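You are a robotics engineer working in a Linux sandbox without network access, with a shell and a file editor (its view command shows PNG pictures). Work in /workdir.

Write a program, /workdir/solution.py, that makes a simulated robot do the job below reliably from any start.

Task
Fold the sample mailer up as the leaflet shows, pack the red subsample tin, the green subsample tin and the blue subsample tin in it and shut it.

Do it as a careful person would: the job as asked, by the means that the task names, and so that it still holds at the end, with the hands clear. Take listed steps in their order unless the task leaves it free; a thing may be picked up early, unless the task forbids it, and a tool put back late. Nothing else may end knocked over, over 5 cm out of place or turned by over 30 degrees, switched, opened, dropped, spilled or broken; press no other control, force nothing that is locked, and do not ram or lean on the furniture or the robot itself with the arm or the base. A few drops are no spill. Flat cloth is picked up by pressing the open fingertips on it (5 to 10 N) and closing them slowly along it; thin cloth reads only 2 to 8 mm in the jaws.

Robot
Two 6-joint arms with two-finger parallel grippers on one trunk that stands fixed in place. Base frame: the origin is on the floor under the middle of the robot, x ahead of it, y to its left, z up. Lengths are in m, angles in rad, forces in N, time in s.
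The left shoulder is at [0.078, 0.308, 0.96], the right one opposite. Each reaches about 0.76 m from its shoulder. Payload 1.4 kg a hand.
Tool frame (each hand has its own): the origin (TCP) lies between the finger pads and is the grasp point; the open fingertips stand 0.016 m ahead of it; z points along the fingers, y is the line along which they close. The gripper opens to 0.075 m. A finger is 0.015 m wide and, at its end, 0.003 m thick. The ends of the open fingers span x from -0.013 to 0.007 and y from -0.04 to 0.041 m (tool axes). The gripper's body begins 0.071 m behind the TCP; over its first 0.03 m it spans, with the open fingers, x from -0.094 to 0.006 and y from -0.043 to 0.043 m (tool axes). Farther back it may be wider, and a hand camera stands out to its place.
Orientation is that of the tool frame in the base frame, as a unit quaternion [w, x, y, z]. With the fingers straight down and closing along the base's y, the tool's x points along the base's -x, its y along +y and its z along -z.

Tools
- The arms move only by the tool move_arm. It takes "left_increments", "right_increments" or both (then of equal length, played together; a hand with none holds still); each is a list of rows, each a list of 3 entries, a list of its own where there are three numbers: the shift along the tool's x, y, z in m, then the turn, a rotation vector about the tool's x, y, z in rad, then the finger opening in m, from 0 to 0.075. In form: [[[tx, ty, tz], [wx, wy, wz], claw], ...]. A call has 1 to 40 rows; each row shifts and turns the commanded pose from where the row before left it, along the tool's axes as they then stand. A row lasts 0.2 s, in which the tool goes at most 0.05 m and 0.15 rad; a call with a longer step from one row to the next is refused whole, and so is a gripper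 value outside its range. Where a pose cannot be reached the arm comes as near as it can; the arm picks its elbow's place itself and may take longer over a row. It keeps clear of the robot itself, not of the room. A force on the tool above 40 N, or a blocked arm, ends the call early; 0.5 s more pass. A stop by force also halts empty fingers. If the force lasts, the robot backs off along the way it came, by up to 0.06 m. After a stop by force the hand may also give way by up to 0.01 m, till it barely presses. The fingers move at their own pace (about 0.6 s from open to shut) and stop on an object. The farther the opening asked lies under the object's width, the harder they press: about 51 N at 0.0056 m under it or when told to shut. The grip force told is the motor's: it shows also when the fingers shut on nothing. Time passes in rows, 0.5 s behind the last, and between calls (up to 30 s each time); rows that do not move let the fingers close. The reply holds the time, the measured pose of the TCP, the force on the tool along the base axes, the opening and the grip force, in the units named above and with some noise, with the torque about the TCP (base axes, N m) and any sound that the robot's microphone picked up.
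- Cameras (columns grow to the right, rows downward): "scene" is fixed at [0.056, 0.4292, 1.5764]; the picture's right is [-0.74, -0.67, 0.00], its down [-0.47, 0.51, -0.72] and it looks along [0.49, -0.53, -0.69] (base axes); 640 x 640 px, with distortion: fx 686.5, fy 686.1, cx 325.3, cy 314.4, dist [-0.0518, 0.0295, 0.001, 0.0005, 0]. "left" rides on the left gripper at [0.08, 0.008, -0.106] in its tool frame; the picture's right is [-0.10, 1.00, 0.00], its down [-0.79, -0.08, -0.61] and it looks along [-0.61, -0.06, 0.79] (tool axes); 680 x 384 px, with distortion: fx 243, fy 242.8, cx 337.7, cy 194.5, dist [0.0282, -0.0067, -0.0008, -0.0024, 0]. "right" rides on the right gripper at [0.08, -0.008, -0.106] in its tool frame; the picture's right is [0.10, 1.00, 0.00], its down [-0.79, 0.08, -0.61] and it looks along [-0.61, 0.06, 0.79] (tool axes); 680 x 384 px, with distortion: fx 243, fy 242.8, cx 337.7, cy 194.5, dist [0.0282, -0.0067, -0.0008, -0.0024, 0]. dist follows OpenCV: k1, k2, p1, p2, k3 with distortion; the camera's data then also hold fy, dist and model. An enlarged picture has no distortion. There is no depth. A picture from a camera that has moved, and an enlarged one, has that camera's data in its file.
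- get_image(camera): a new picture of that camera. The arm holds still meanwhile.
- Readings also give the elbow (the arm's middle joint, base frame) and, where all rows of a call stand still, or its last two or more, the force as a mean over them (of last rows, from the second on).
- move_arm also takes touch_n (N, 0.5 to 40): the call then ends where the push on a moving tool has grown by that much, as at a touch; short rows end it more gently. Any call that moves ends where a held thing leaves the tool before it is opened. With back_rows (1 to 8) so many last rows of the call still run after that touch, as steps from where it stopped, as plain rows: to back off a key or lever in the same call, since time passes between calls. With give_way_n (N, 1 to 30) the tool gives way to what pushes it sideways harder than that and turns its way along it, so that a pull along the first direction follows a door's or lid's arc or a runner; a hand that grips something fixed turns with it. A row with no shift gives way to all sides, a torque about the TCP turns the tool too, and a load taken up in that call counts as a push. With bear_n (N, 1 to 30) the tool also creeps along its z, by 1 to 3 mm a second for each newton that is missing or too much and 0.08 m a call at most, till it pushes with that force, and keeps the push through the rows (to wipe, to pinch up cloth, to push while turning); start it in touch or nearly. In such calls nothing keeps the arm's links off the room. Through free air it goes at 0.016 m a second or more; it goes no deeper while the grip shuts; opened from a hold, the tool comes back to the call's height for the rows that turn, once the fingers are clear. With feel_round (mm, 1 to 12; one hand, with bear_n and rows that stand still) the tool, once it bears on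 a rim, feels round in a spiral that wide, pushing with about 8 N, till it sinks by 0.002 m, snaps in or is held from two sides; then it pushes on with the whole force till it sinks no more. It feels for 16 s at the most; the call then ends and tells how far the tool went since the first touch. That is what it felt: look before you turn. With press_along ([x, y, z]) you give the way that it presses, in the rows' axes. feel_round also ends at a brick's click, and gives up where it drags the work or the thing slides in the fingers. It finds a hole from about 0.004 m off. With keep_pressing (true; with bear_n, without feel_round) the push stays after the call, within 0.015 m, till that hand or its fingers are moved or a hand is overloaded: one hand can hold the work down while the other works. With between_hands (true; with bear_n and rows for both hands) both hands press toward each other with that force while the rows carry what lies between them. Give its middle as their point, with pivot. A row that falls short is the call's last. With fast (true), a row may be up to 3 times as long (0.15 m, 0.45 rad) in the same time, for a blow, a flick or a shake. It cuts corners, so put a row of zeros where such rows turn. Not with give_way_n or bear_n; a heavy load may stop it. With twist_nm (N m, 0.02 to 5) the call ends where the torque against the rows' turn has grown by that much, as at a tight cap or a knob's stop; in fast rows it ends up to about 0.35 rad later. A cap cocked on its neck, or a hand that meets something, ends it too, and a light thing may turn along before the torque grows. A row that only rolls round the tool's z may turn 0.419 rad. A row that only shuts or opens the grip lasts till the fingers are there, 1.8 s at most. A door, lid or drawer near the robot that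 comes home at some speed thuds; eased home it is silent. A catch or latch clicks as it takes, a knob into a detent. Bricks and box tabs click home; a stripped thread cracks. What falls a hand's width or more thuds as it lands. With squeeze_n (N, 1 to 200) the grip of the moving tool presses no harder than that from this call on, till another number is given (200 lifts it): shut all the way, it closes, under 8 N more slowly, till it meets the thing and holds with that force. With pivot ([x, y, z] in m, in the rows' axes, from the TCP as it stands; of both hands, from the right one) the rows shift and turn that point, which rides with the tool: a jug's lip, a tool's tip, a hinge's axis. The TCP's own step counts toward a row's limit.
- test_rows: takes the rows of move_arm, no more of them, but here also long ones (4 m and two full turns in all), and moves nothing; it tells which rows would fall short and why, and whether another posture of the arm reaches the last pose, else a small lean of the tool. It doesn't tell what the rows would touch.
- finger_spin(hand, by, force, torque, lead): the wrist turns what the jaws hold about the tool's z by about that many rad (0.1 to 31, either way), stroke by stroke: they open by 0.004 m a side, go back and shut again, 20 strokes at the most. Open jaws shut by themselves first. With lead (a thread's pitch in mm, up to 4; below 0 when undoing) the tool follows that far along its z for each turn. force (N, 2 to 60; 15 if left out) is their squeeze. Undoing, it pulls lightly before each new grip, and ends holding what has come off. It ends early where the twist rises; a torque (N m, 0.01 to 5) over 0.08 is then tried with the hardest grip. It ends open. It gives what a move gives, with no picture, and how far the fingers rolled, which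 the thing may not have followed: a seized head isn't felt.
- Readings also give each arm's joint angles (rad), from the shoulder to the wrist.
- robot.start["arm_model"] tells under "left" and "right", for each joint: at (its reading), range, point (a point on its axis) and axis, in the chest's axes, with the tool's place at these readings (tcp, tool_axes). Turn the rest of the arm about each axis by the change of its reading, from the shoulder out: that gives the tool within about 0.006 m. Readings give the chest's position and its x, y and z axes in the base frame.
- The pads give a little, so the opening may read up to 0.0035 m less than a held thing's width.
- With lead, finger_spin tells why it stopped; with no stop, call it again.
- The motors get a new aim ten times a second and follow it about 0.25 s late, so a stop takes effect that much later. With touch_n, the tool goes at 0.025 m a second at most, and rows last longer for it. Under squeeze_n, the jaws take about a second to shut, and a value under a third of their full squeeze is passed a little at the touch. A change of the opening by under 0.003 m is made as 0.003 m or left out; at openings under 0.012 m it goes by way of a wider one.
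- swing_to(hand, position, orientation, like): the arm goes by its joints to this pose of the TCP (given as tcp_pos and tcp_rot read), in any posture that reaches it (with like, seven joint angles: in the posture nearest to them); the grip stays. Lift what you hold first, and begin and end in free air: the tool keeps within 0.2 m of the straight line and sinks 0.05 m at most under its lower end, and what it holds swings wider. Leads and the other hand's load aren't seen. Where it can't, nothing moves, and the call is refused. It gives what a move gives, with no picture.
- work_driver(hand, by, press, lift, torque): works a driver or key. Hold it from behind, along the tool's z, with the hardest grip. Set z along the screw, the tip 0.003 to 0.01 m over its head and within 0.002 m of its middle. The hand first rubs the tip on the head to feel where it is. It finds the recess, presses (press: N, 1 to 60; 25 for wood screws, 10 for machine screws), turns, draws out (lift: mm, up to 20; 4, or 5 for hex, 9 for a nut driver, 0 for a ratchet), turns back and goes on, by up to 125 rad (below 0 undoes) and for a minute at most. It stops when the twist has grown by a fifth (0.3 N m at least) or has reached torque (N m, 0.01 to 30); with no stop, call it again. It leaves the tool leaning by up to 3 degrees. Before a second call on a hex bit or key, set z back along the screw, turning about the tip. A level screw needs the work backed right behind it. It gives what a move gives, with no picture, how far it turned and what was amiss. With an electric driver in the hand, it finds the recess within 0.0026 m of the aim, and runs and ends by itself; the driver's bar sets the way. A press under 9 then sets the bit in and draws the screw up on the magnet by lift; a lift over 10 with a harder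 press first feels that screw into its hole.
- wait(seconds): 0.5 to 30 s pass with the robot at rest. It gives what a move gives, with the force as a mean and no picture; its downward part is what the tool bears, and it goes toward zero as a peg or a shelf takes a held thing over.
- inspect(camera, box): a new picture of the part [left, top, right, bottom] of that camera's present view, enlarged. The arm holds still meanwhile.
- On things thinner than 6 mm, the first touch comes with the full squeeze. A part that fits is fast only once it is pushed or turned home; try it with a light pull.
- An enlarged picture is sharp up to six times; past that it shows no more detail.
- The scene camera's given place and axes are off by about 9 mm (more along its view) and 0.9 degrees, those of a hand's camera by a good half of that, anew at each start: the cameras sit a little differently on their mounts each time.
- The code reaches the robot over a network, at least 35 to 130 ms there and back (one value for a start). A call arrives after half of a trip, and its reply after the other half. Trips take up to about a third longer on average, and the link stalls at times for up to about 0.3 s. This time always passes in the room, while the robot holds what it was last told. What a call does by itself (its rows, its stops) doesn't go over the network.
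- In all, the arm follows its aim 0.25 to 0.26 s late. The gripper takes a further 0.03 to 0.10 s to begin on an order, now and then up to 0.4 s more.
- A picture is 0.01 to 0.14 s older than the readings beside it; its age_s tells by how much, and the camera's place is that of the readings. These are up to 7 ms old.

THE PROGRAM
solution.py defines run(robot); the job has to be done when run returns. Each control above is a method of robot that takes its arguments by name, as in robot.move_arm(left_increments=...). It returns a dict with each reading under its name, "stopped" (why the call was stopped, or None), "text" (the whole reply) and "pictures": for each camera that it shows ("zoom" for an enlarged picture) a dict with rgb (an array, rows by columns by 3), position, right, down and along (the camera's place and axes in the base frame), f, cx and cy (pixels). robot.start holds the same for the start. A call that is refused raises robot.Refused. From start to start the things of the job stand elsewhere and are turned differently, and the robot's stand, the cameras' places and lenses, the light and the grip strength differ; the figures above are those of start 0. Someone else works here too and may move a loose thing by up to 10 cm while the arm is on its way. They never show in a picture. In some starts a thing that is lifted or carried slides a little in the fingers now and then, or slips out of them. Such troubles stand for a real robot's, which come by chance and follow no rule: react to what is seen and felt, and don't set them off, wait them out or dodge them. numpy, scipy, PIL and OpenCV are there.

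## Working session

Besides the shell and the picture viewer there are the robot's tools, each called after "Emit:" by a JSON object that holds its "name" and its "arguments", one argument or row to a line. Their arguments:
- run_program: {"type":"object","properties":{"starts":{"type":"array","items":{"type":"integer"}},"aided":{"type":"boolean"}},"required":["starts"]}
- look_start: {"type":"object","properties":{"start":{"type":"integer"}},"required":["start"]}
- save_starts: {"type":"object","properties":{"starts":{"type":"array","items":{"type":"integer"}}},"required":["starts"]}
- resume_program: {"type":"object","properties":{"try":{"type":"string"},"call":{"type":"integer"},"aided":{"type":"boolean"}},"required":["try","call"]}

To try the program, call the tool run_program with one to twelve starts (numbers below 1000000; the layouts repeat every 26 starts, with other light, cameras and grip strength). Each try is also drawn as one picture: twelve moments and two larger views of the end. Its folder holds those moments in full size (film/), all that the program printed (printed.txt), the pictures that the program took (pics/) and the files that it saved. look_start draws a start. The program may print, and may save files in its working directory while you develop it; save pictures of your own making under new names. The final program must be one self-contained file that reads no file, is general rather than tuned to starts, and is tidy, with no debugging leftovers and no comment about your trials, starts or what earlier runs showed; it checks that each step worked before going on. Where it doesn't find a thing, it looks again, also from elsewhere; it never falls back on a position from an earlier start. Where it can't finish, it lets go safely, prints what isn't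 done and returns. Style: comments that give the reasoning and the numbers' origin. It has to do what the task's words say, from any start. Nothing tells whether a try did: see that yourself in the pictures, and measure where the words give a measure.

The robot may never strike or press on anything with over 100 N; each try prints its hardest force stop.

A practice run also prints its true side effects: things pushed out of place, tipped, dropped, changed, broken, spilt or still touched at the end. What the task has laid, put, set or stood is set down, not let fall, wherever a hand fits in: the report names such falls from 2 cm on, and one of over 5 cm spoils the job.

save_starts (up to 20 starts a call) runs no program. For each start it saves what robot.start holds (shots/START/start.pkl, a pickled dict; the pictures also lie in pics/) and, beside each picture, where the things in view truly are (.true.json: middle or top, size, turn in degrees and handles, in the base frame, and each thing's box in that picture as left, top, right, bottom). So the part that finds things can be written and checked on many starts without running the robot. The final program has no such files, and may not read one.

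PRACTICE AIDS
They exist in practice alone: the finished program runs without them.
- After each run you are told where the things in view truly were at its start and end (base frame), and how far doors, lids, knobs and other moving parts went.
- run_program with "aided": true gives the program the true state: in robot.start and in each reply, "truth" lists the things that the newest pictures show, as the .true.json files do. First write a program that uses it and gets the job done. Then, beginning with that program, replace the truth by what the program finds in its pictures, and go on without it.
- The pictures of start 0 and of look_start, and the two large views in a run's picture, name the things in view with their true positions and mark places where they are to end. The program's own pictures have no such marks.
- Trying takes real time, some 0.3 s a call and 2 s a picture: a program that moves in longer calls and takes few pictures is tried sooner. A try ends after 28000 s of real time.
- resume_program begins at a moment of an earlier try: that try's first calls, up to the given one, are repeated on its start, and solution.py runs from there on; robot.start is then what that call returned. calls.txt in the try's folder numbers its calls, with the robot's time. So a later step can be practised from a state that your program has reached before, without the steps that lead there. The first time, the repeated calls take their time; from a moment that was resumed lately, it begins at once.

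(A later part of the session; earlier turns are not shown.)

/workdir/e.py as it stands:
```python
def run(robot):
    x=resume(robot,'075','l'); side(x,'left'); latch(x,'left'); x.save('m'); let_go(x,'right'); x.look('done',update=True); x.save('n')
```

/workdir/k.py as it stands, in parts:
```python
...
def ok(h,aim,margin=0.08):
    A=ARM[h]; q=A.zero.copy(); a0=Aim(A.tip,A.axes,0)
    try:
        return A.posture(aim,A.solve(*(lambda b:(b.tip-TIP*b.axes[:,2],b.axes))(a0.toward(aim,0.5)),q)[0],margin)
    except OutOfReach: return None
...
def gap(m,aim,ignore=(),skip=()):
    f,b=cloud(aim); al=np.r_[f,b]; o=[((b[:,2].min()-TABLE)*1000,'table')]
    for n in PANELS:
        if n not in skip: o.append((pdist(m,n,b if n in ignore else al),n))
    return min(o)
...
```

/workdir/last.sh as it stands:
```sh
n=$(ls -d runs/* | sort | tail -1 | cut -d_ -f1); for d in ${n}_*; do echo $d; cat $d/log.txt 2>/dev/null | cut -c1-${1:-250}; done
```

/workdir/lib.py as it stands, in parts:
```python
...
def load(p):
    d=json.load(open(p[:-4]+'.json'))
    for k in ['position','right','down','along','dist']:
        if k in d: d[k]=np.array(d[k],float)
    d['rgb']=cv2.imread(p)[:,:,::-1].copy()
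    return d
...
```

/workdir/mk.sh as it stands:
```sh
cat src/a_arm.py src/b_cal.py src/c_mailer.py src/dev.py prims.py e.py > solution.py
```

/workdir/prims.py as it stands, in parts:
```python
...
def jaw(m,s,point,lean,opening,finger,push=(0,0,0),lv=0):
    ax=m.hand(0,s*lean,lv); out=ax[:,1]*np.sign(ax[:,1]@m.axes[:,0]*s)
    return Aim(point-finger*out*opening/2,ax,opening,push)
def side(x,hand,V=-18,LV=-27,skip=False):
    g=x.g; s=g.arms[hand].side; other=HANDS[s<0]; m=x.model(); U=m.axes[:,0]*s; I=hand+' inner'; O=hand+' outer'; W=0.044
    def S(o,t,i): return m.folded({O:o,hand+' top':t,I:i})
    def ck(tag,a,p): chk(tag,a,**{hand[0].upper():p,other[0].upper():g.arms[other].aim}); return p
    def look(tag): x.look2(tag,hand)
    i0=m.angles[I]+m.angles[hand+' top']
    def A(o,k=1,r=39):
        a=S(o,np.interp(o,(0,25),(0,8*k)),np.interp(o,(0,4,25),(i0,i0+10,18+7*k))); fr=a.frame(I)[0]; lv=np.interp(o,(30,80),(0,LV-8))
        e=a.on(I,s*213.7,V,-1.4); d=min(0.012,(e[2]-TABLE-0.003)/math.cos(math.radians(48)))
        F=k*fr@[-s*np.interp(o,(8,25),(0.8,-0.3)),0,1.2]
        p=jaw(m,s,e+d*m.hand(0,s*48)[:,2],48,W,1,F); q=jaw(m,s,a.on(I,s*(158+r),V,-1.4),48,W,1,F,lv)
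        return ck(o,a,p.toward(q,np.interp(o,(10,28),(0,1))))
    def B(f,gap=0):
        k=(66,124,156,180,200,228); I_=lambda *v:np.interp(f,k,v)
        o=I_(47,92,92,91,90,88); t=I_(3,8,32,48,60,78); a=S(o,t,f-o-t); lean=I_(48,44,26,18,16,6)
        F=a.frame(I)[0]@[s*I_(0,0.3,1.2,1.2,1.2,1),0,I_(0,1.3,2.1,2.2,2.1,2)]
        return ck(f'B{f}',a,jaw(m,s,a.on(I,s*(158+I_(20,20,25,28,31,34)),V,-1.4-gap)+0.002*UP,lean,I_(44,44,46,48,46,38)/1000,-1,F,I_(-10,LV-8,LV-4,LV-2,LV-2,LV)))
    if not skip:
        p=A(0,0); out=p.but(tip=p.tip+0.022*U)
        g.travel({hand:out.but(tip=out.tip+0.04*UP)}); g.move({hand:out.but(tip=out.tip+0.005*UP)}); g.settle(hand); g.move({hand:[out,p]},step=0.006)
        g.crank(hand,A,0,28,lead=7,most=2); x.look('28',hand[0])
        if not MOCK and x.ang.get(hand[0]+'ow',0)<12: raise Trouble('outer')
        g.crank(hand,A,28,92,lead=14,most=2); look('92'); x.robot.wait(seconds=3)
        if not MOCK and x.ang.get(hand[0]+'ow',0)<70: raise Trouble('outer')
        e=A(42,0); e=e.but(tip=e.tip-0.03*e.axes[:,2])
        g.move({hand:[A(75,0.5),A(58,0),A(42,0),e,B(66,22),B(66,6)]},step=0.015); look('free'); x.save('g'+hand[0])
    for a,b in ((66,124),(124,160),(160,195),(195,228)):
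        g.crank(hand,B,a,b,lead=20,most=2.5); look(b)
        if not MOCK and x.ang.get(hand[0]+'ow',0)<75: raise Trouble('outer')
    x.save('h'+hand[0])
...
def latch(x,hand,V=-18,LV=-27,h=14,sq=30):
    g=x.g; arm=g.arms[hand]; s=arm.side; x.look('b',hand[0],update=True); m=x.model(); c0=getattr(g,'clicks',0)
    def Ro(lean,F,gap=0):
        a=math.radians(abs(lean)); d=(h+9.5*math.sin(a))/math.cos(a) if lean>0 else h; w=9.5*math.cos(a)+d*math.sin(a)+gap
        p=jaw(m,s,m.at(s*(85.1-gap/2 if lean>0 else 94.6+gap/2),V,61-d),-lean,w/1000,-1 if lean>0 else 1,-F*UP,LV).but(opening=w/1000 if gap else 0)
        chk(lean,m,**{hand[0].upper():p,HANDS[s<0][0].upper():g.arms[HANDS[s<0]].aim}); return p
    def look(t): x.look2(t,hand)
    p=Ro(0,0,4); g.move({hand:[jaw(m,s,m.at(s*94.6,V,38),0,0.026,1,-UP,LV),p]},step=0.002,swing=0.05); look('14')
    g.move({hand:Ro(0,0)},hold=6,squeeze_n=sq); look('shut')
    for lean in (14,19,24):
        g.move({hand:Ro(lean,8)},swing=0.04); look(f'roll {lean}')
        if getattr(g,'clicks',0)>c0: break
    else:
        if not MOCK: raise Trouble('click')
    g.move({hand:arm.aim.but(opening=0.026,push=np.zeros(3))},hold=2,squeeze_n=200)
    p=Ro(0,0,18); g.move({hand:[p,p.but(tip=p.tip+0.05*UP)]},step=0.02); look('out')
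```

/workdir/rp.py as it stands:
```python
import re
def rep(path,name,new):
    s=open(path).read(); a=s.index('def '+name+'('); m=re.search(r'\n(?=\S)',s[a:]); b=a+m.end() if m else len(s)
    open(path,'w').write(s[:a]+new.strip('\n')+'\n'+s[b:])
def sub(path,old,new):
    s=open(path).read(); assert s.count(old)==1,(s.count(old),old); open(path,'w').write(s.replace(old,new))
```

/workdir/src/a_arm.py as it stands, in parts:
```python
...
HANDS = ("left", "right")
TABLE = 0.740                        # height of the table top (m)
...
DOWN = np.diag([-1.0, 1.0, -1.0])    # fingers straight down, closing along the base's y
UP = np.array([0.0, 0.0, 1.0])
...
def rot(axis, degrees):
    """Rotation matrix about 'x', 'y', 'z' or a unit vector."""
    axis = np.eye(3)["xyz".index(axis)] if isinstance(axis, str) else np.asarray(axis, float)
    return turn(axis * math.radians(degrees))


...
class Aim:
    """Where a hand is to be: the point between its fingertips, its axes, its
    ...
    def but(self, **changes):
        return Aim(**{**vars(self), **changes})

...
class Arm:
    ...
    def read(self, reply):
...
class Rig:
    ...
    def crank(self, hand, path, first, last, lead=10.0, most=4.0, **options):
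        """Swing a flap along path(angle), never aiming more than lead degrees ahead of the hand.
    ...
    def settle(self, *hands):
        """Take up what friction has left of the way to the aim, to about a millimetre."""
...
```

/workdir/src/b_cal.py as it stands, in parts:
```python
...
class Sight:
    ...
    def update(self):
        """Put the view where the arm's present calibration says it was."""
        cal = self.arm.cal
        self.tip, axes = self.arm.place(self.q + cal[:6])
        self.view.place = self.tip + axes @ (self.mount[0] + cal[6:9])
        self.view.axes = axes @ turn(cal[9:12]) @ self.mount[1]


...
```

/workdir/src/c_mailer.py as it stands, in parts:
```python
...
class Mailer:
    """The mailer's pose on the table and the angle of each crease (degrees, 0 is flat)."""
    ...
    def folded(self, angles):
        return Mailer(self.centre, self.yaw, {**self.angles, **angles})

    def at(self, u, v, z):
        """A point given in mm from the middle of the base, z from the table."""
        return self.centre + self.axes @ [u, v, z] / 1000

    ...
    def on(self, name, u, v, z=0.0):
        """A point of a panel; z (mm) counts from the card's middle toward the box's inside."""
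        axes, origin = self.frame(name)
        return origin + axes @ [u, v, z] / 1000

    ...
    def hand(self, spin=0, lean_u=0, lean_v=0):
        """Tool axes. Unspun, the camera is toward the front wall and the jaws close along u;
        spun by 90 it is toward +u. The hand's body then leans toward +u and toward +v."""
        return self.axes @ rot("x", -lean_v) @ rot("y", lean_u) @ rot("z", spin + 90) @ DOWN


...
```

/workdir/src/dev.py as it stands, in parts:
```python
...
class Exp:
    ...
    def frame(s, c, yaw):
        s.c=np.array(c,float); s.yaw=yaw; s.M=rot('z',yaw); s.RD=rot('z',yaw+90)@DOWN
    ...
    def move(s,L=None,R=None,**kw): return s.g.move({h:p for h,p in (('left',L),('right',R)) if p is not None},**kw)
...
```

Emit:
{"name": "resume_program", "arguments": {
  "try": "075_start15",
  "call": 272,
  "aided": true
}}

```text
start 15: the program crashed; ended at 439 s after 26 calls; force stops 0; side effects: mailer front is still touched; mailer left inner is still touched; picture: runs/078_start15/film.png
truly, at the start (base frame, m): sample mailer middle [0.427, -0.042, 0.741], turned -97.0 degrees; subsample tin middle [0.498, 0.216, 0.749], turned -120.0 degrees; sample mailer inside top [0.431, -0.042, 0.743], turned -97.0 degrees; subsample tin middle [0.609, 0.157, 0.749], turned -179.0 degrees; subsample tin middle [0.563, -0.313, 0.749], turned -100.0 degrees; sample mailer left front ear middle [0.361, 0.079, 0.741], turned to -0.0 degrees (shut 90.0, open 0.0); sample mailer left inner wall middle [0.448, 0.144, 0.741], turned to -0.0 degrees (shut 90.0, open 0.0); sample mailer left wall top middle [0.445, 0.112, 0.741], turned to -0.0 degrees (shut 90.0, open 0.0); sample mailer left outer wall middle [0.441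, 0.08, 0.741], turned to -0.0 degrees (shut 90.0, open 0.0); sample mailer right front ear middle [0.336, -0.144, 0.741], turned to -0.0 degrees (shut 90.0, open 0.0); sample mailer front wall middle [0.347, -0.032, 0.741], turned to 0.0 degrees (shut 90.0, open 0.0); sample mailer right outer wall middle [0.413, -0.163, 0.741], turned to -0.0 degrees (shut 90.0, open 0.0); sample mailer left back ear middle [0.518, 0.061, 0.741], turned to 0.0 degrees (shut 90.0, open 0.0); sample mailer right wall top middle [0.409, -0.195, 0.741], turned to -0.0 degrees (shut 90.0, open 0.0); sample mailer right inner wall middle [0.406, -0.227, 0.741], turned to -0.0 degrees (shut 90.0, open 0.0); sample mailer right back ear middle [0.493, -0.162, 0.741], turned to 0.0 degrees (shut 90.0, open 0.0)
truly, at the end (base frame, m): sample mailer middle [0.437, -0.045, 0.742], turned -96.0 degrees; sample mailer inside top [0.441, -0.046, 0.743], turned -96.0 degrees; subsample tin middle [0.609, 0.157, 0.749], turned -179.0 degrees; subsample tin middle [0.563, -0.313, 0.749], turned -100.0 degrees; sample mailer left inner wall middle [0.45, 0.069, 0.831], turned to 12.4 degrees (shut 90.0, open 0.0); sample mailer left wall top middle [0.449, 0.066, 0.8], turned to -0.6 degrees (shut 90.0, open 0.0); sample mailer right front ear middle [0.398, -0.132, 0.77], turned to 89.4 degrees (shut 90.0, open 0.0); sample mailer right wall top middle [0.427, -0.135, 0.8], turned to 83.8 degrees (shut 90.0, open 0.0); sample mailer right inner wall middle [0.428, -0.131, 0.772], turned to 95.5 degrees (shut 90.0, open 0.0); sample mailer left outer wall middle [0.448, 0.056, 0.769], turned to 72.6 degrees (shut 90.0, open 0.0); sample mailer left front ear middle [0.418, 0.048, 0.77], turned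 to 87.6 degrees (shut 90.0, open 0.0); sample mailer right outer wall middle [0.427, -0.138, 0.771], turned to 89.5 degrees (shut 90.0, open 0.0); sample mailer front wall middle [0.385, -0.04, 0.77], turned to 88.5 degrees (shut 90.0, open 0.0); sample mailer left back ear middle [0.477, 0.042, 0.77], turned to 87.5 degrees (shut 90.0, open 0.0); sample mailer left lid wing middle [0.503, 0.051, 0.85], turned to 0.4 degrees (shut 90.0, open 0.0); sample mailer right back ear middle [0.457, -0.138, 0.77], turned to 89.4 degrees (shut 90.0, open 0.0)
truly, parts that move: sample mailer left front ear turns from 90 (shut) to 0 (open) degrees: -0 at the start, -0 to 90 on the way, 87.6 at the end; sample mailer left inner wall turns from 90 (shut) to 0 (open) degrees: -0 at the start, -0 to 31.6 on the way, 12.4 at the end; sample mailer left wall top turns from 90 (shut) to 0 (open) degrees: -0 at the start, -0.7 to 11.6 on the way, -0.6 at the end; sample mailer left outer wall turns from 90 (shut) to 0 (open) degrees: -0 at the start, -0 to 90.4 on the way, 72.6 at the end; sample mailer right front ear turns from 90 (shut) to 0 (open) degrees: -0 at the start, -0 to 89.4 on the way, 89.4 at the end; sample mailer front wall turns from 90 (shut) to 0 (open) degrees: 0 at the start, 0 to 89.4 on the way, 88.5 at the end; sample mailer right outer wall turns from 90 (shut) to 0 (open) degrees: -0 at the start, -0 to 89.5 on the way, 89.5 at the end; sample mailer left back ear turns from 90 (shut) to 0 (open) degrees: 0 at the start, 0 to 87.5 on the way, 87.5 at the end
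Traceback (most recent call last):
  File "solution.py", line 1024, in run
    x=resume(robot,'075','l'); side(x,'left'); latch(x,'left'); x.save('m'); let_go(x,'right'); x.look('done',update=True); x.save('n')
                               ~~~~^^^^^^^^^^
  File "solution.py", line 991, in side
    g.crank(hand,B,a,b,lead=20,most=2.5); look(b)
                                          ~~~~^^^
  File "solution.py", line 968, in look
    def look(tag): x.look2(tag,hand)
                   ~~~~~~~^^^^^^^^^^
  File "solution.py", line 781, in look2
    s.ang.update(a); log(s.show(tag,h),'|',' '.join(f"{a.get(h+k,float('nan')):.0f}" for k in ('ow','wt','iw')),angles(r).split(' t')[0])
                         ~~~~~~^^^^^^^
  File "solution.py", line 760, in show
    o+=f" | {h[0]} e[{f((a.tip-a.aim.tip)@s.M*1000,0)}] w{a.width*1000:.1f} g{a.grip:.0f} F[{f(a.force@s.M,0)}] P[{f(a.effort(a.load)@s.M,1)}]"
TypeError: unsupported operand type(s) for +=: 'int' and 'str'
```

```bash
cd /workdir && sh last.sh 200
```

```text
runs/078_start15
28 | l e[1 -1 1] w43.9 g0 F[-3 5 -4] P[0.3 1.5 2.0] | M[437, -45, 742] -96 t0 fw=89 lfe=79 liw=32 low=24 lwt=12 rbe=89 rfe=89 riw=95 row=90 rwt=84
   bw~89
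92 | l e[0 0 1] w43.9 g0 F[-3 -6 2] P[0.5 0.6 -0.4] | 90 8 26 M[437, -45, 742] -96
free | l e[3 -1 0] w43.9 g0 F[-1 5 -2] P[0.0 0.0 0.0] | 21 0 17 M[437, -45, 742] -96
SAVE gl 293
```

```bash
cd /workdir && python3 - <<'E'
from rp import *
sub('prims.py',"e=A(42,0); e=e.but(tip=e.tip-0.03*e.axes[:,2])","e=A(42,0); e=e.but(tip=e.tip-0.035*e.axes[:,2]); q=B(66,16); e2=q.but(tip=q.tip-0.05*q.axes[:,2])")
sub('prims.py',"e,B(66,22),B(66,6)]","e,e2,q,B(66,6)]")
sub('prims.py',"look(b)\n","look(str(b))\n")
sub('prims.py',"k=(66,124,156,180,200,228);","k=(66,124,156,180,200,228);")
E
sh mk.sh && python3 mock.py 15 | grep -v "tip/left inner"
```

```text
   102.0 LR body 24
   104.0 LR body 22
   B68.0 L.fing/left inner 2
   B70.0 L.fing/left inner 3
   B72.0 L.fing/left inner 5
   B74.0 L.fing/left inner 6
   B184.0 L.body/left wing 6
   B186.0 L.body/left wing 5
   B188.0 L.body/left wing 4
   B192.0 L.body/left wing 3
   B214.0 L.tip/left front ear X15
   B215.0 L.tip/left front ear X17
   0 L.tip/left front ear X6
   14 LR body 21
   19 L.body/lid 5, LR wrist 6
   24 L.body/lid 3, LR body 1
15 ok 32 51
```

Emit:
{"name": "resume_program", "arguments": {
  "try": "075_start15",
  "call": 272,
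  "aided": true
}}

```text
start 15: the program crashed; ended at 465 s after 60 calls; force stops 0; side effects: mailer front is still touched; mailer left side is still touched; mailer left inner is still touched; picture: runs/079_start15/film.png
truly, at the start (base frame, m): sample mailer middle [0.427, -0.042, 0.741], turned -97.0 degrees; subsample tin middle [0.498, 0.216, 0.749], turned -120.0 degrees; sample mailer inside top [0.431, -0.042, 0.743], turned -97.0 degrees; subsample tin middle [0.609, 0.157, 0.749], turned -179.0 degrees; subsample tin middle [0.563, -0.313, 0.749], turned -100.0 degrees; sample mailer left front ear middle [0.361, 0.079, 0.741], turned to -0.0 degrees (shut 90.0, open 0.0); sample mailer left inner wall middle [0.448, 0.144, 0.741], turned to -0.0 degrees (shut 90.0, open 0.0); sample mailer left wall top middle [0.445, 0.112, 0.741], turned to -0.0 degrees (shut 90.0, open 0.0); sample mailer left outer wall middle [0.441, 0.08, 0.741], turned to -0.0 degrees (shut 90.0, open 0.0); sample mailer right front ear middle [0.336, -0.144, 0.741], turned to -0.0 degrees (shut 90.0, open 0.0); sample mailer front wall middle [0.347, -0.032, 0.741], turned to 0.0 degrees (shut 90.0, open 0.0); sample mailer right outer wall middle [0.413, -0.163, 0.741], turned to -0.0 degrees (shut 90.0, open 0.0); sample mailer left back ear middle [0.518, 0.061, 0.741], turned to 0.0 degrees (shut 90.0, open 0.0); sample mailer right wall top middle [0.409, -0.195, 0.741], turned to -0.0 degrees (shut 90.0, open 0.0); sample mailer right inner wall middle [0.406, -0.227, 0.741], turned to -0.0 degrees (shut 90.0, open 0.0); sample mailer right back ear middle [0.493, -0.162, 0.741], turned to 0.0 degrees (shut 90.0, open 0.0)
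truly, at the end (base frame, m): sample mailer middle [0.437, -0.044, 0.742], turned -95.0 degrees; subsample tin middle [0.498, 0.216, 0.749], turned -120.0 degrees; sample mailer inside top [0.441, -0.044, 0.743], turned -95.0 degrees; subsample tin middle [0.609, 0.157, 0.749], turned -179.0 degrees; subsample tin middle [0.563, -0.313, 0.749], turned -100.0 degrees; sample mailer left front ear middle [0.415, 0.049, 0.769], turned to 90.0 degrees (shut 90.0, open 0.0); sample mailer left wall top middle [0.445, 0.046, 0.801], turned to 60.3 degrees (shut 90.0, open 0.0); sample mailer left inner wall middle [0.444, 0.043, 0.775], turned to 119.3 degrees (shut 90.0, open 0.0); sample mailer left outer wall middle [0.445, 0.049, 0.771], turned to 90.4 degrees (shut 90.0, open 0.0); sample mailer right front ear middle [0.399, -0.131, 0.769], turned to 89.4 degrees (shut 90.0, open 0.0); sample mailer right wall top middle [0.428, -0.133, 0.8], turned to 83.8 degrees (shut 90.0, open 0.0); sample mailer right inner wall middle [0.429, -0.13, 0.772], turned to 95.5 degrees (shut 90.0, open 0.0); sample mailer right outer wall middle [0.428, -0.137, 0.771], turned to 89.5 degrees (shut 90.0, open 0.0); sample mailer left back ear middle [0.474, 0.043, 0.77], turned to 90.0 degrees (shut 90.0, open 0.0); sample mailer front wall middle [0.385, -0.039, 0.77], turned to 89.1 degrees (shut 90.0, open 0.0); sample mailer right back ear middle [0.458, -0.136, 0.77], turned to 89.4 degrees (shut 90.0, open 0.0)
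truly, parts that move: sample mailer left front ear turns from 90 (shut) to 0 (open) degrees: -0 at the start, -0 to 90.1 on the way, 90 at the end; sample mailer left inner wall turns from 90 (shut) to 0 (open) degrees: -0 at the start, -0 to 130 on the way, 119.3 at the end; sample mailer left wall top turns from 90 (shut) to 0 (open) degrees: -0 at the start, -0.7 to 60.3 on the way, 60.3 at the end; sample mailer left outer wall turns from 90 (shut) to 0 (open) degrees: -0 at the start, -0 to 90.5 on the way, 90.4 at the end; sample mailer right front ear turns from 90 (shut) to 0 (open) degrees: -0 at the start, -0 to 89.4 on the way, 89.4 at the end; sample mailer front wall turns from 90 (shut) to 0 (open) degrees: 0 at the start, 0 to 89.4 on the way, 89.1 at the end; sample mailer right outer wall turns from 90 (shut) to 0 (open) degrees: -0 at the start, -0 to 89.5 on the way, 89.5 at the end; sample mailer left back ear turns from 90 (shut) to 0 (open) degrees: 0 at the start, 0 to 90.1 on the way, 90 at the end
Traceback (most recent call last):
  File "solution.py", line 1024, in run
    x=resume(robot,'075','l'); side(x,'left'); latch(x,'left'); x.save('m'); let_go(x,'right'); x.look('done',update=True); x.save('n')
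                                               ~~~~~^^^^^^^^^^
  File "solution.py", line 1020, in latch
    if not MOCK: raise Trouble('click')
                 ^^^^^^^^^^^^^^^^^^^^^^
<run_path>.Trouble: click
```

```bash
cd /workdir && sh last.sh 200
```

```text
runs/079_start15
28 | l e[1 -2 0] w43.9 g0 F[-3 5 -4] P[0.4 1.9 1.2] | M[437, -45, 742] -96 t0 fw=89 lfe=79 liw=32 low=24 lwt=12 rbe=89 rfe=89 riw=95 row=90 rwt=84
   bw~90
92 | l e[-0 -0 -1] w43.9 g0 F[-3 -6 2] P[0.4 1.7 -0.6] | 90 8 26 M[437, -45, 742] -96
free | l e[2 -3 -3] w43.9 g0 F[-1 6 -3] P[0.0 0.0 0.0] | 48 1 16 M[437, -45, 742] -96
SAVE gl 293
124 | l e[-2 -5 -3] w43.8 g0 F[-1 5 -2] P[0.1 0.8 -1.5] | 90 8 23 M[437, -45, 742] -96
160 | l e[5 3 5] w46.9 g0 F[-0 -2 3] P[-0.0 -1.0 -2.9] | 90 22 40 M[437, -45, 742] -96
195 | l e[3 3 1] w47.1 g1 F[-2 -4 4] P[-1.8 -0.5 -3.0] | 89 39 62 M[437, -45, 742] -96
228 | l e[2 -1 -1] w38.4 g0 F[-2 -4 3] P[-3.0 -1.3 -2.0] | 86 35 105 M[437, -45, 742] -96
SAVE hl 315
b | l e[2 -1 -1] w38.4 g0 F[-2 -4 3] P[-3.0 -1.3 -2.0] | M[437, -45, 742] -96 t0
STOPPED stopped in row 10 (left hand): the held thing left the tool; the comma
14 | l e[0 0 0] w13.4 g6 F[0 0 -1] P[0.0 0.0 0.0] | 90 35 130 M[437, -45, 742] -96
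shut | l e[1 -5 -9] w9.9 g28 F[3 2 -8] P[0.0 0.0 0.0] | 90 46 127 M[437, -44, 742] -96
roll 14 | l e[2 -5 -9] w12.0 g34 F[-8 -3 4] P[-0.0 0.0 -8.0] | 90 60 120 M[437, -44, 742] -95
roll 19 | l e[2 -5 -8] w12.7 g33 F[-8 -2 6] P[0.0 -0.0 -8.0] | 90 60 119 M[437, -44, 742] -95
roll 24 | l e[3 -5 -8] w12.9 g33 F[-7 -3 7] P[-0.0 -0.0 -8.0] | 90 60 119 M[437, -44, 742] -95
```

```bash
cd /workdir && python3 - <<'E'
s=open('prims.py').read()
a=s.index("    def B(f,gap=0):"); b=s.index("    if not skip:\n        p=A(0,0)")
s=s[:a]+'''    def B(f,gap=0):
        k=(66,124,156,180,204,230); I_=lambda *v:np.interp(f,k,v)
        o=I_(47,92,92,91,90,89); t=I_(3,9,36,56,76,82); a=S(o,t,f-o-t); lean=I_(48,44,28,18,16,8)
        F=a.frame(I)[0]@[s*I_(0,0.3,1.6,2,2,1.4),0,I_(0,1.5,3.8,3.8,3.6,2.2)]
        return ck(f'B{f}',a,jaw(m,s,a.on(I,s*(158+I_(12,12,12,13,15,28)),V,-1.4-gap)+0.002*UP,lean,I_(40,40,40,40,40,38)/1000,-1,F,I_(-10,LV-8,LV-4,LV-2,LV-2,LV)))
'''+s[b:]
s=s.replace("((66,124),(124,160),(160,195),(195,228))","((66,124),(124,160),(160,204),(204,230))").replace("g.crank(hand,B,a,b,lead=20,most=2.5)","g.crank(hand,B,a,b,lead=24,most=3)")
s=s.replace("    for a,b in ((66,124)","    if skip: g.move({hand:B(66,6)})\n    for a,b in ((66,124)")
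open('prims.py','w').write(s)
E
sed -i "s/resume(robot,'075','l'); side(x,'left')/resume(robot,'079','gl'); side(x,'left',skip=True)/" e.py
sh mk.sh && python3 mock.py 15 | grep -v "tip/left inner"
```

```text
   B66 R.tip/front X8, R.fing/front X3, R.fing/right inner 5
   B68.0 L.fing/left inner 2
   B70.0 L.fing/left inner 3
   B72.0 L.fing/left inner 4
   B74.0 L.fing/left inner 5
   B206.0 L.body/left wing 6
   B212.0 L.body/left wing 5
   0 L.tip/left front ear X3
   14 L.tip/left front ear X2, LR body 21
   19 L.body/lid 5, LR wrist 6
   24 L.body/lid 3, LR body 1
15 ok 17 27
```

Emit:
{"name": "resume_program", "arguments": {
  "try": "079_start15",
  "call": 293,
  "aided": true
}}

```text
start 15: the program crashed; ended at 460 s after 36 calls; force stops 0; side effects: mailer front is still touched; mailer left side is still touched; mailer left inner is still touched; picture: runs/080_start15/film.png
truly, at the start (base frame, m): sample mailer middle [0.427, -0.042, 0.741], turned -97.0 degrees; subsample tin middle [0.498, 0.216, 0.749], turned -120.0 degrees; sample mailer inside top [0.431, -0.042, 0.743], turned -97.0 degrees; subsample tin middle [0.609, 0.157, 0.749], turned -179.0 degrees; subsample tin middle [0.563, -0.313, 0.749], turned -100.0 degrees; sample mailer left front ear middle [0.361, 0.079, 0.741], turned to -0.0 degrees (shut 90.0, open 0.0); sample mailer left inner wall middle [0.448, 0.144, 0.741], turned to -0.0 degrees (shut 90.0, open 0.0); sample mailer left wall top middle [0.445, 0.112, 0.741], turned to -0.0 degrees (shut 90.0, open 0.0); sample mailer left outer wall middle [0.441, 0.08, 0.741], turned to -0.0 degrees (shut 90.0, open 0.0); sample mailer right front ear middle [0.336, -0.144, 0.741], turned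 to -0.0 degrees (shut 90.0, open 0.0); sample mailer front wall middle [0.347, -0.032, 0.741], turned to 0.0 degrees (shut 90.0, open 0.0); sample mailer right outer wall middle [0.413, -0.163, 0.741], turned to -0.0 degrees (shut 90.0, open 0.0); sample mailer left back ear middle [0.518, 0.061, 0.741], turned to 0.0 degrees (shut 90.0, open 0.0); sample mailer right wall top middle [0.409, -0.195, 0.741], turned to -0.0 degrees (shut 90.0, open 0.0); sample mailer right inner wall middle [0.406, -0.227, 0.741], turned to -0.0 degrees (shut 90.0, open 0.0); sample mailer right back ear middle [0.493, -0.162, 0.741], turned to 0.0 degrees (shut 90.0, open 0.0)
truly, at the end (base frame, m): sample mailer middle [0.435, -0.044, 0.741], turned -95.0 degrees; subsample tin middle [0.498, 0.216, 0.749], turned -120.0 degrees; sample mailer inside top [0.439, -0.044, 0.743], turned -95.0 degrees; subsample tin middle [0.609, 0.157, 0.749], turned -179.0 degrees; subsample tin middle [0.563, -0.313, 0.749], turned -100.0 degrees; sample mailer left wall top middle [0.443, 0.045, 0.8], turned to 85.3 degrees (shut 90.0, open 0.0); sample mailer left front ear middle [0.414, 0.047, 0.769], turned to 92.0 degrees (shut 90.0, open 0.0); sample mailer left inner wall middle [0.442, 0.034, 0.773], turned to 78.1 degrees (shut 90.0, open 0.0); sample mailer left outer wall middle [0.443, 0.049, 0.771], turned to 90.5 degrees (shut 90.0, open 0.0); sample mailer right front ear middle [0.399, -0.131, 0.769], turned to 89.4 degrees (shut 90.0, open 0.0); sample mailer right wall top middle [0.428, -0.134, 0.8], turned to 83.8 degrees (shut 90.0, open 0.0); sample mailer right inner wall middle [0.428, -0.13, 0.772], turned to 95.5 degrees (shut 90.0, open 0.0); sample mailer right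 outer wall middle [0.428, -0.137, 0.771], turned to 89.5 degrees (shut 90.0, open 0.0); sample mailer left back ear middle [0.472, 0.042, 0.77], turned to 92.1 degrees (shut 90.0, open 0.0); sample mailer front wall middle [0.384, -0.04, 0.77], turned to 89.2 degrees (shut 90.0, open 0.0); sample mailer right back ear middle [0.457, -0.136, 0.77], turned to 89.4 degrees (shut 90.0, open 0.0)
truly, parts that move: sample mailer left front ear turns from 90 (shut) to 0 (open) degrees: -0 at the start, -0 to 92 on the way, 92 at the end; sample mailer left inner wall turns from 90 (shut) to 0 (open) degrees: -0 at the start, -0 to 78.1 on the way, 78.1 at the end; sample mailer left wall top turns from 90 (shut) to 0 (open) degrees: -0 at the start, -0.7 to 93.9 on the way, 85.3 at the end; sample mailer left outer wall turns from 90 (shut) to 0 (open) degrees: -0 at the start, -0 to 90.5 on the way, 90.5 at the end; sample mailer right front ear turns from 90 (shut) to 0 (open) degrees: -0 at the start, -0 to 89.4 on the way, 89.4 at the end; sample mailer front wall turns from 90 (shut) to 0 (open) degrees: 0 at the start, 0 to 89.4 on the way, 89.2 at the end; sample mailer right outer wall turns from 90 (shut) to 0 (open) degrees: -0 at the start, -0 to 89.5 on the way, 89.5 at the end; sample mailer left back ear turns from 90 (shut) to 0 (open) degrees: 0 at the start, 0 to 92.1 on the way, 92.1 at the end
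Traceback (most recent call last):
  File "solution.py", line 1025, in run
    x=resume(robot,'079','gl'); side(x,'left',skip=True); latch(x,'left'); x.save('m'); let_go(x,'right'); x.look('done',update=True); x.save('n')
                                                          ~~~~~^^^^^^^^^^
  File "solution.py", line 1021, in latch
    if not MOCK: raise Trouble('click')
                 ^^^^^^^^^^^^^^^^^^^^^^
<run_path>.Trouble: click
```

```bash
cd /workdir && sh last.sh 200
```

```text
runs/080_start15
124 | l e[-2 -2 -1] w39.8 g0 F[-2 5 -2] P[0.9 2.9 -1.0] | 90 6 21 M[437, -45, 742] -96
160 | l e[5 -0 2] w39.8 g0 F[-2 0 -1] P[3.5 1.6 -3.8] | 90 29 34 M[437, -45, 742] -96
204 | l e[-1 0 -2] w40.0 g1 F[0 -3 3] P[-2.5 0.8 -4.0] | 84 84 32 M[437, -45, 742] -96
230 | l e[2 1 1] w37.2 g1 F[-2 -4 4] P[-0.0 2.7 -3.6] | 87 85 51 M[437, -45, 742] -96
SAVE hl 313
b | l e[2 1 1] w37.2 g1 F[-2 -4 4] P[-0.0 2.7 -3.6] | M[437, -45, 742] -96 t0
14 | l e[4 -1 -8] w15.2 g16 F[6 7 -3] P[0.0 0.0 0.0] | 89 94 68 M[437, -45, 742] -96
shut | l e[4 -1 -8] w14.6 g29 F[5 7 -4] P[0.0 0.0 0.0] | 89 92 71 M[437, -45, 742] -96
roll 14 | l e[7 -4 -6] w18.3 g33 F[-8 -3 7] P[-0.0 -0.0 -8.0] | 90 86 77 M[436, -44, 741] -95
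roll 19 | l e[7 -4 -6] w20.5 g33 F[-8 -2 7] P[-0.0 -0.0 -8.0] | 90 86 77 M[435, -44, 741] -95
roll 24 | l e[7 -4 -5] w20.5 g32 F[-8 -1 7] P[-0.0 -0.0 -8.0] | 90 85 78 M[435, -44, 741] -95
```

```bash
cd /workdir && python3 - <<'E'
s=open('prims.py').read()
a=s.index("    p=Ro(0,0,4); g.move({hand:[jaw(m,s,m.at(s*94.6,V,38)"); b=s.index("    for lean in (14,19,24):")
s=s[:a]+'''    C=lambda z,w:jaw(m,s,m.at(s*94.6,V,z),0,w,1,(0,0,0),LV)
    g.move({hand:[C(36,0.028),C(35,0.016),C(35,0.0095).but(opening=0)]},step=0.002,swing=0.05,hold=3); look('deep')
    g.move({hand:C(35,0.0095).but(opening=0.013)},hold=1); g.move({hand:Ro(0,0,3.5)},step=0.005); g.settle(hand); look('13')
    g.move({hand:Ro(0,0)},hold=6,squeeze_n=sq); look('shut')
'''+s[b:]
open('prims.py','w').write(s)
E
sed -i "s/resume(robot,'079','gl'); side(x,'left',skip=True);/resume(robot,'080','hl');/" e.py
sh mk.sh && python3 mock.py 15 | tail -1
```

```text
15 ok 14 23
```

Emit:
{"name": "resume_program", "arguments": {
  "try": "080_start15",
  "call": 313,
  "aided": true
}}

```text
start 15: the program ran to its end; ended at 474 s after 25 calls; force stops 0; side effects: none; picture: runs/081_start15/film.png
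truly, at the start (base frame, m): sample mailer middle [0.427, -0.042, 0.741], turned -97.0 degrees; subsample tin middle [0.498, 0.216, 0.749], turned -120.0 degrees; sample mailer inside top [0.431, -0.042, 0.743], turned -97.0 degrees; subsample tin middle [0.609, 0.157, 0.749], turned -179.0 degrees; subsample tin middle [0.563, -0.313, 0.749], turned -100.0 degrees; sample mailer left front ear middle [0.361, 0.079, 0.741], turned to -0.0 degrees (shut 90.0, open 0.0); sample mailer left inner wall middle [0.448, 0.144, 0.741], turned to -0.0 degrees (shut 90.0, open 0.0); sample mailer left wall top middle [0.445, 0.112, 0.741], turned to -0.0 degrees (shut 90.0, open 0.0); sample mailer left outer wall middle [0.441, 0.08, 0.741], turned to -0.0 degrees (shut 90.0, open 0.0); sample mailer right front ear middle [0.336, -0.144, 0.741], turned to -0.0 degrees (shut 90.0, open 0.0); sample mailer front wall middle [0.347, -0.032, 0.741], turned to 0.0 degrees (shut 90.0, open 0.0); sample mailer right outer wall middle [0.413, -0.163, 0.741], turned to -0.0 degrees (shut 90.0, open 0.0); sample mailer left back ear middle [0.518, 0.061, 0.741], turned to 0.0 degrees (shut 90.0, open 0.0); sample mailer right wall top middle [0.409, -0.195, 0.741], turned to -0.0 degrees (shut 90.0, open 0.0); sample mailer right inner wall middle [0.406, -0.227, 0.741], turned to -0.0 degrees (shut 90.0, open 0.0); sample mailer right back ear middle [0.493, -0.162, 0.741], turned to 0.0 degrees (shut 90.0, open 0.0)
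truly, at the end (base frame, m): sample mailer middle [0.439, -0.042, 0.741], turned -97.0 degrees; subsample tin middle [0.498, 0.216, 0.749], turned -120.0 degrees; sample mailer inside top [0.443, -0.043, 0.743], turned -97.0 degrees; subsample tin middle [0.609, 0.157, 0.749], turned -179.0 degrees; subsample tin middle [0.563, -0.313, 0.749], turned -100.0 degrees; sample mailer left wall top middle [0.449, 0.047, 0.8], turned to 81.8 degrees (shut 90.0, open 0.0); sample mailer left lid wing middle [0.503, 0.054, 0.85], turned to 0.3 degrees (shut 90.0, open 0.0); sample mailer left front ear middle [0.42, 0.05, 0.769], turned to 89.4 degrees (shut 90.0, open 0.0); sample mailer left inner wall middle [0.448, 0.043, 0.772], turned to 97.4 degrees (shut 90.0, open 0.0); sample mailer left outer wall middle [0.449, 0.051, 0.771], turned to 89.6 degrees (shut 90.0, open 0.0); sample mailer left back ear middle [0.478, 0.044, 0.769], turned to 89.4 degrees (shut 90.0, open 0.0); sample mailer lid middle [0.491, -0.048, 0.849], turned to 0.2 degrees (shut 90.0, open 0.0); sample mailer front wall middle [0.388, -0.037, 0.77], turned to 90.1 degrees (shut 90.0, open 0.0); sample mailer tuck flap middle [0.492, -0.049, 0.925], turned to -1.0 degrees (shut 90.0, open 0.0); sample mailer back wall middle [0.49, -0.048, 0.771], turned to 89.3 degrees (shut 90.0, open 0.0); sample mailer right wall top middle [0.428, -0.132, 0.8], turned to 83.8 degrees (shut 90.0, open 0.0)
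truly, parts that move: sample mailer left front ear turns from 90 (shut) to 0 (open) degrees: -0 at the start, -0 to 90.1 on the way, 89.4 at the end; sample mailer left inner wall turns from 90 (shut) to 0 (open) degrees: -0 at the start, -0 to 111.1 on the way, 97.4 at the end; sample mailer left wall top turns from 90 (shut) to 0 (open) degrees: -0 at the start, -0 to 89.8 on the way, 81.8 at the end; sample mailer left outer wall turns from 90 (shut) to 0 (open) degrees: -0 at the start, -0 to 90.5 on the way, 89.6 at the end; sample mailer right front ear turns from 90 (shut) to 0 (open) degrees: -0 at the start, -0 to -0 on the way, -0 at the end; sample mailer front wall turns from 90 (shut) to 0 (open) degrees: 0 at the start, 0 to 91.1 on the way, 90.1 at the end; sample mailer right outer wall turns from 90 (shut) to 0 (open) degrees: -0 at the start, -0 to 89.5 on the way, 89.5 at the end; sample mailer left back ear turns from 90 (shut) to 0 (open) degrees: 0 at the start, 0 to 90.1 on the way, 89.4 at the end
```

```bash
cd /workdir && sh last.sh 200
```

```text
runs/081_start15
b | l e[2 1 1] w37.2 g1 F[-2 -4 4] P[-0.0 2.7 -3.6] | M[437, -45, 742] -96 t0 fw=89 lbe=89 lfe=89 liw=51 low=87 lwt=85 rbe=89 riw=96 row=90 rwt=84
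   bw~89
deep | l e[4 1 3] w14.0 g47 F[3 3 -1] P[0.0 0.0 0.0] | 89 89 75 M[438, -45, 741] -96
STOPPED stopped in row 1 (left hand): the held thing left the tool; the comman
13 | l e[1 0 -0] w12.1 g3 F[0 1 -1] P[0.0 0.0 0.0] | 89 72 95 M[437, -43, 744] -96
shut | l e[-0 -3 3] w8.5 g29 F[1 -2 5] P[0.0 0.0 0.0] | 90 69 111 M[437, -43, 744] -96
SOUND click
roll 14 | l e[3 -1 3] w10.8 g34 F[-5 -3 10] P[0.0 0.0 -8.0] | 90 83 98 M[437, -43, 743] -96
out | l e[1 5 5] w28.7 g0 F[0 0 -3] P[0.0 0.0 0.0] | 90 82 97 M[437, -43, 743] -96
SAVE m 334
done | l e[-1 2 5] w28.7 g0 F[0 -0 -3] P[0.0 0.0 0.0] | r e[2 -2 2] w24.6 g0 F[-2 5 -0] P[0.0 0.0 0.0] | M[439, -42, 741] -97 t0 bw=89
SAVE n 338
```

```bash
cd /workdir && cat > s1.py <<'E'
exec(open('k.py').read())
box={'front':90,'back':90}
for h in HANDS: box.update({h+' front ear':90,h+' back ear':90,h+' outer':90,h+' top':85,h+' inner':95})
for c,yaw in (((0.435,-0.042),-96),((0.40,-0.02),-90)):
  m=Mailer([*c,TABLE],yaw,box); U=m.axes[:,0]
  print(c,'joint ranges',np.round(ARM['right'].low,2),np.round(ARM['right'].high,2))
  for wing in (0,90):
   for spin in (90,-90):
    for lam in (0,20,45,70,90):
      o=''
      for b in (0,20,40,60,80,100,120):
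        a=m.folded({'tuck':b,'right wing':wing,'left wing':wing})
        p=Aim(a.on('tuck',50 if lam<60 else 55,209.2+24),rot(U,b)@m.hand(spin,lam),0.003)
        q=ok('right',p)
        o+=('   -  ' if q is None else f'{gap(a,p,("tuck",))[0]:5.0f} ')
      print(wing,spin,lam,o)
E
python3 s1.py
```

```text
(0.435, -0.042) joint ranges [-2.58 -1.54  0.03 -1.54  0.03 -2.06] [3.02 2.06 3.05 1.54 3.11 2.06]
0 90 0    -     24    23    23    23    -     -  
0 90 20    22    21    21    21    21    -     -  
0 90 45    20    19    19    19    -     -     -  
0 90 70    18    18    17    17    -     -     -  
0 90 90    18    18    17    -     -     -     -  
0 -90 0    -     -     -     -     23    -     -  
0 -90 20    22    21    21    21    -     -     -  
0 -90 45    20    19    19    19    -     -     -  
0 -90 70     0     0     0     0     0    -     -  
0 -90 90    -     -     -     -      0     0     0 
90 90 0    -     24    23    23    23    -     -  
90 90 20    22    21    21    21    21    -     -  
90 90 45    20    19    19    19    -     -     -  
90 90 70    18    18    17    17    -     -     -  
90 90 90    18    18    17    -     -     -     -  
90 -90 0    -     -     -     -     22    -     -  
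90 -90 20    22    21    21    21    -     -     -  
90 -90 45    20    19    19    17    -     -     -  
90 -90 70     7     7     7     7     3    -     -  
90 -90 90    -     -     -     -      0     0     0 
(0.4, -0.02) joint ranges [-2.58 -1.54  0.03 -1.54  0.03 -2.06] [3.02 2.06 3.05 1.54 3.11 2.06]
0 90 0    -     24    23    23    23    -     -  
0 90 20    22    21    21    21    21    -     -  
0 90 45    20    19    19    19    -     -     -  
0 90 70    18    18    17    17    -     -     -  
0 90 90    -     18    17    -     -     -     -  
0 -90 0    -     -     -     -     23    -     -  
0 -90 20    22    21    21    21    -     -     -  
0 -90 45    20    19    19    19    -     -     -  
0 -90 70     0     0     0     0     0    -     -  
0 -90 90    -     -     -     -     -     -     -  
90 90 0    -     24    23    23    23    -     -  
90 90 20    22    21    21    21    21    -     -  
90 90 45    20    19    19    19    -     -     -  
90 90 70    18    18    17    17    -     -     -  
90 90 90    -     18    17    -     -     -     -  
90 -90 0    -     -     -     -     22    -     -  
90 -90 20    22    21    21    21    -     -     -  
90 -90 45    20    19    19    17    -     -     -  
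90 -90 70     7     7     7     7     3    -     -  
90 -90 90    -     -     -     -     -     -     -  
```

```bash
cd /workdir && cat > s1.py <<'E'
exec(open('k.py').read())
for n in range(26):
    T=json.load(open(f'shots/{n}/pics/000_scene.true.json'))['things']
    al={}
    for cam in ('scene','left','right'):
        for t in json.load(open(f'shots/{n}/pics/000_{cam}.true.json'))['things']:
            al.setdefault((t['name'],tuple(t['centre']) if 'centre' in t else None),[]).append(cam[0])
    M=[t for t in T if t['name']=='sample mailer'][0]; c=np.array(M['centre']); R=rot('z',M['yaw'])
    o=f"{n:2d} M({c[0]:.2f},{c[1]:.2f},{M['yaw']:.0f}) "
    for (name,p),cams in al.items():
        if name=='subsample tin':
            p=np.array(p); h='left' if p[1]>-0.03 else 'right'; s=ARM[h].side; d=p[:2]-[0.06,-0.3*s]; az=math.degrees(math.atan2(d[1],d[0]))
            for lean in range(0,80,5):
                if ok(h,Aim([p[0],p[1],TABLE+0.006],rot('z',az)@rot('y',-lean)@DOWN,0.06)) is not None: break
            uv=(p-c)@R*1000
            o+=f"| {p[0]:.2f},{p[1]:.2f} uv({uv[0]:.0f},{uv[1]:.0f}) L{lean} {''.join(cams)} "
    print(o)
print(sorted({k[0] for k in al}))
E
python3 s1.py
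```

```text
 0 M(0.47,-0.14,-88) | 0.55,0.08 uv(-221,79) L10 slr | 0.51,0.19 uv(-329,48) L0 slr | 0.59,-0.37 uv(227,112) L15 slr 
 1 M(0.46,0.14,-122) | 0.72,0.24 uv(-223,165) L40 slr | 0.54,0.47 uv(-320,-105) L10 slr | 0.57,-0.21 uv(242,279) L10 slr 
 2 M(0.40,-0.13,-103) | 0.58,0.07 uv(-234,133) L20 slr | 0.53,0.17 uv(-321,58) L0 slr | 0.59,-0.33 uv(154,227) L10 slr 
 3 M(0.47,-0.07,-98) | 0.50,0.23 uv(-307,-8) L0 slr | 0.52,0.31 uv(-384,5) L0 slr | 0.64,-0.33 uv(228,209) L25 slr 
 4 M(0.37,-0.07,-80) | 0.49,0.24 uv(-287,174) L0 slr | 0.47,0.14 uv(-193,137) L0 slr | 0.47,-0.32 uv(263,51) L0 slr 
 5 M(0.41,-0.15,-98) | 0.42,0.15 uv(-294,-36) L0 slr | 0.61,0.01 uv(-190,178) L35 slr | 0.44,-0.44 uv(284,64) L0 slr 
 6 M(0.42,0.04,-91) | 0.56,0.26 uv(-225,136) L5 slr | 0.69,0.30 uv(-262,265) L35 slr | 0.60,-0.23 uv(268,184) L15 slr 
 7 M(0.43,-0.24,-79) | 0.63,-0.03 uv(-169,231) L40 slr | 0.66,0.10 uv(-286,287) L35 slr | 0.38,-0.48 uv(232,-98) L0 slr 
 8 M(0.48,-0.11,-122) | 0.46,0.19 uv(-242,-176) L0 slr | 0.53,0.15 uv(-248,-95) L5 slr | 0.44,-0.34 uv(217,86) L0 slr 
 9 M(0.48,-0.24,59) | 0.62,0.10 uv(366,52) L25 slr | 0.44,0.21 uv(372,262) L0 slr | 0.56,-0.47 uv(-153,-191) L10 slr 
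10 M(0.46,-0.15,-7) | 0.39,0.28 uv(-125,420) L0 slr | 0.68,0.12 uv(183,288) L35 slr | 0.58,-0.32 uv(146,-160) L10 slr 
11 M(0.45,-0.05,-104) | 0.42,0.30 uv(-336,-108) L0 slr | 0.59,0.28 uv(-363,61) L10 slr | 0.53,-0.37 uv(287,154) L0 slr 
12 M(0.39,-0.12,-122) | 0.37,0.14 uv(-207,-154) L0 slr | 0.57,0.23 uv(-399,-35) L10 slr | 0.30,-0.37 uv(259,48) L0 slr 
13 M(0.38,-0.17,-136) | 0.29,0.11 uv(-134,-256) L0 slr | 0.54,0.16 uv(-350,-124) L5 slr | 0.54,-0.46 uv(78,325) L5 slr 
14 M(0.41,-0.04,-94) | 0.65,0.25 uv(-298,212) L25 slr | 0.67,0.10 uv(-148,244) L35 slr | 0.54,-0.32 uv(271,145) L0 slr 
15 M(0.43,-0.04,-97) | 0.50,0.22 uv(-265,39) L0 slr | 0.61,0.16 uv(-220,156) L20 slr | 0.56,-0.31 uv(252,168) L5 slr 
16 M(0.46,-0.22,165) | 0.46,0.13 uv(97,-336) L0 slr | 0.51,-0.04 uv(-1,-192) L10 slr | 0.65,-0.47 uv(-248,187) L30 slr 
17 M(0.47,0.02,-93) | 0.77,0.13 uv(-122,301) L65 slr | 0.71,0.21 uv(-201,235) L40 slr | 0.48,-0.23 uv(256,33) L0 slr 
18 M(0.49,-0.07,98) | 0.45,0.20 uv(265,2) L0 slr | 0.43,0.30 uv(370,6) L0 slr | 0.35,-0.29 uv(-199,169) L0 slr 
19 M(0.47,-0.16,171) | 0.62,0.16 uv(-106,-343) L25 slr | 0.40,0.24 uv(128,-384) L0 slr | 0.63,-0.43 uv(-207,243) L25 slr 
20 M(0.48,-0.11,50) | 0.51,0.10 uv(177,121) L5 slr | 0.41,0.19 uv(188,253) L0 slr | 0.45,-0.56 uv(-366,-255) L0 slr 
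21 M(0.45,-0.05,-97) | 0.63,0.12 uv(-194,159) L25 slr | 0.40,0.20 uv(-241,-81) L0 slr | 0.35,-0.31 uv(271,-67) L0 slr 
22 M(0.36,-0.07,-100) | 0.54,0.13 uv(-225,136) L5 slr | 0.42,0.22 uv(-294,11) L0 slr | 0.34,-0.47 uv(401,45) L0 slr 
23 M(0.34,-0.12,-89) | 0.50,0.30 uv(-410,164) L0 slr | 0.31,0.22 uv(-334,-26) L0 slr | 0.47,-0.36 uv(251,118) L0 slr 
24 M(0.45,-0.17,-75) | 0.62,0.06 uv(-186,228) L30 slr | 0.59,0.21 uv(-339,236) L15 slr | 0.52,-0.48 uv(309,-11) L5 slr 
25 M(0.45,-0.08,-99) | 0.42,0.20 uv(-265,-70) L0 slr | 0.51,0.22 uv(-300,8) L0 slr | 0.61,-0.34 uv(238,198) L15 slr 
['sample mailer', 'sample mailer back wall', 'sample mailer front wall', 'sample mailer inside', 'sample mailer left front ear', 'sample mailer left outer wall', 'sample mailer lid', 'sample mailer right back ear', 'sample mailer right front ear', 'sample mailer right inner wall', 'sample mailer right lid wing', 'sample mailer right outer wall', 'sample mailer right wall top', 'subsample tin']
```

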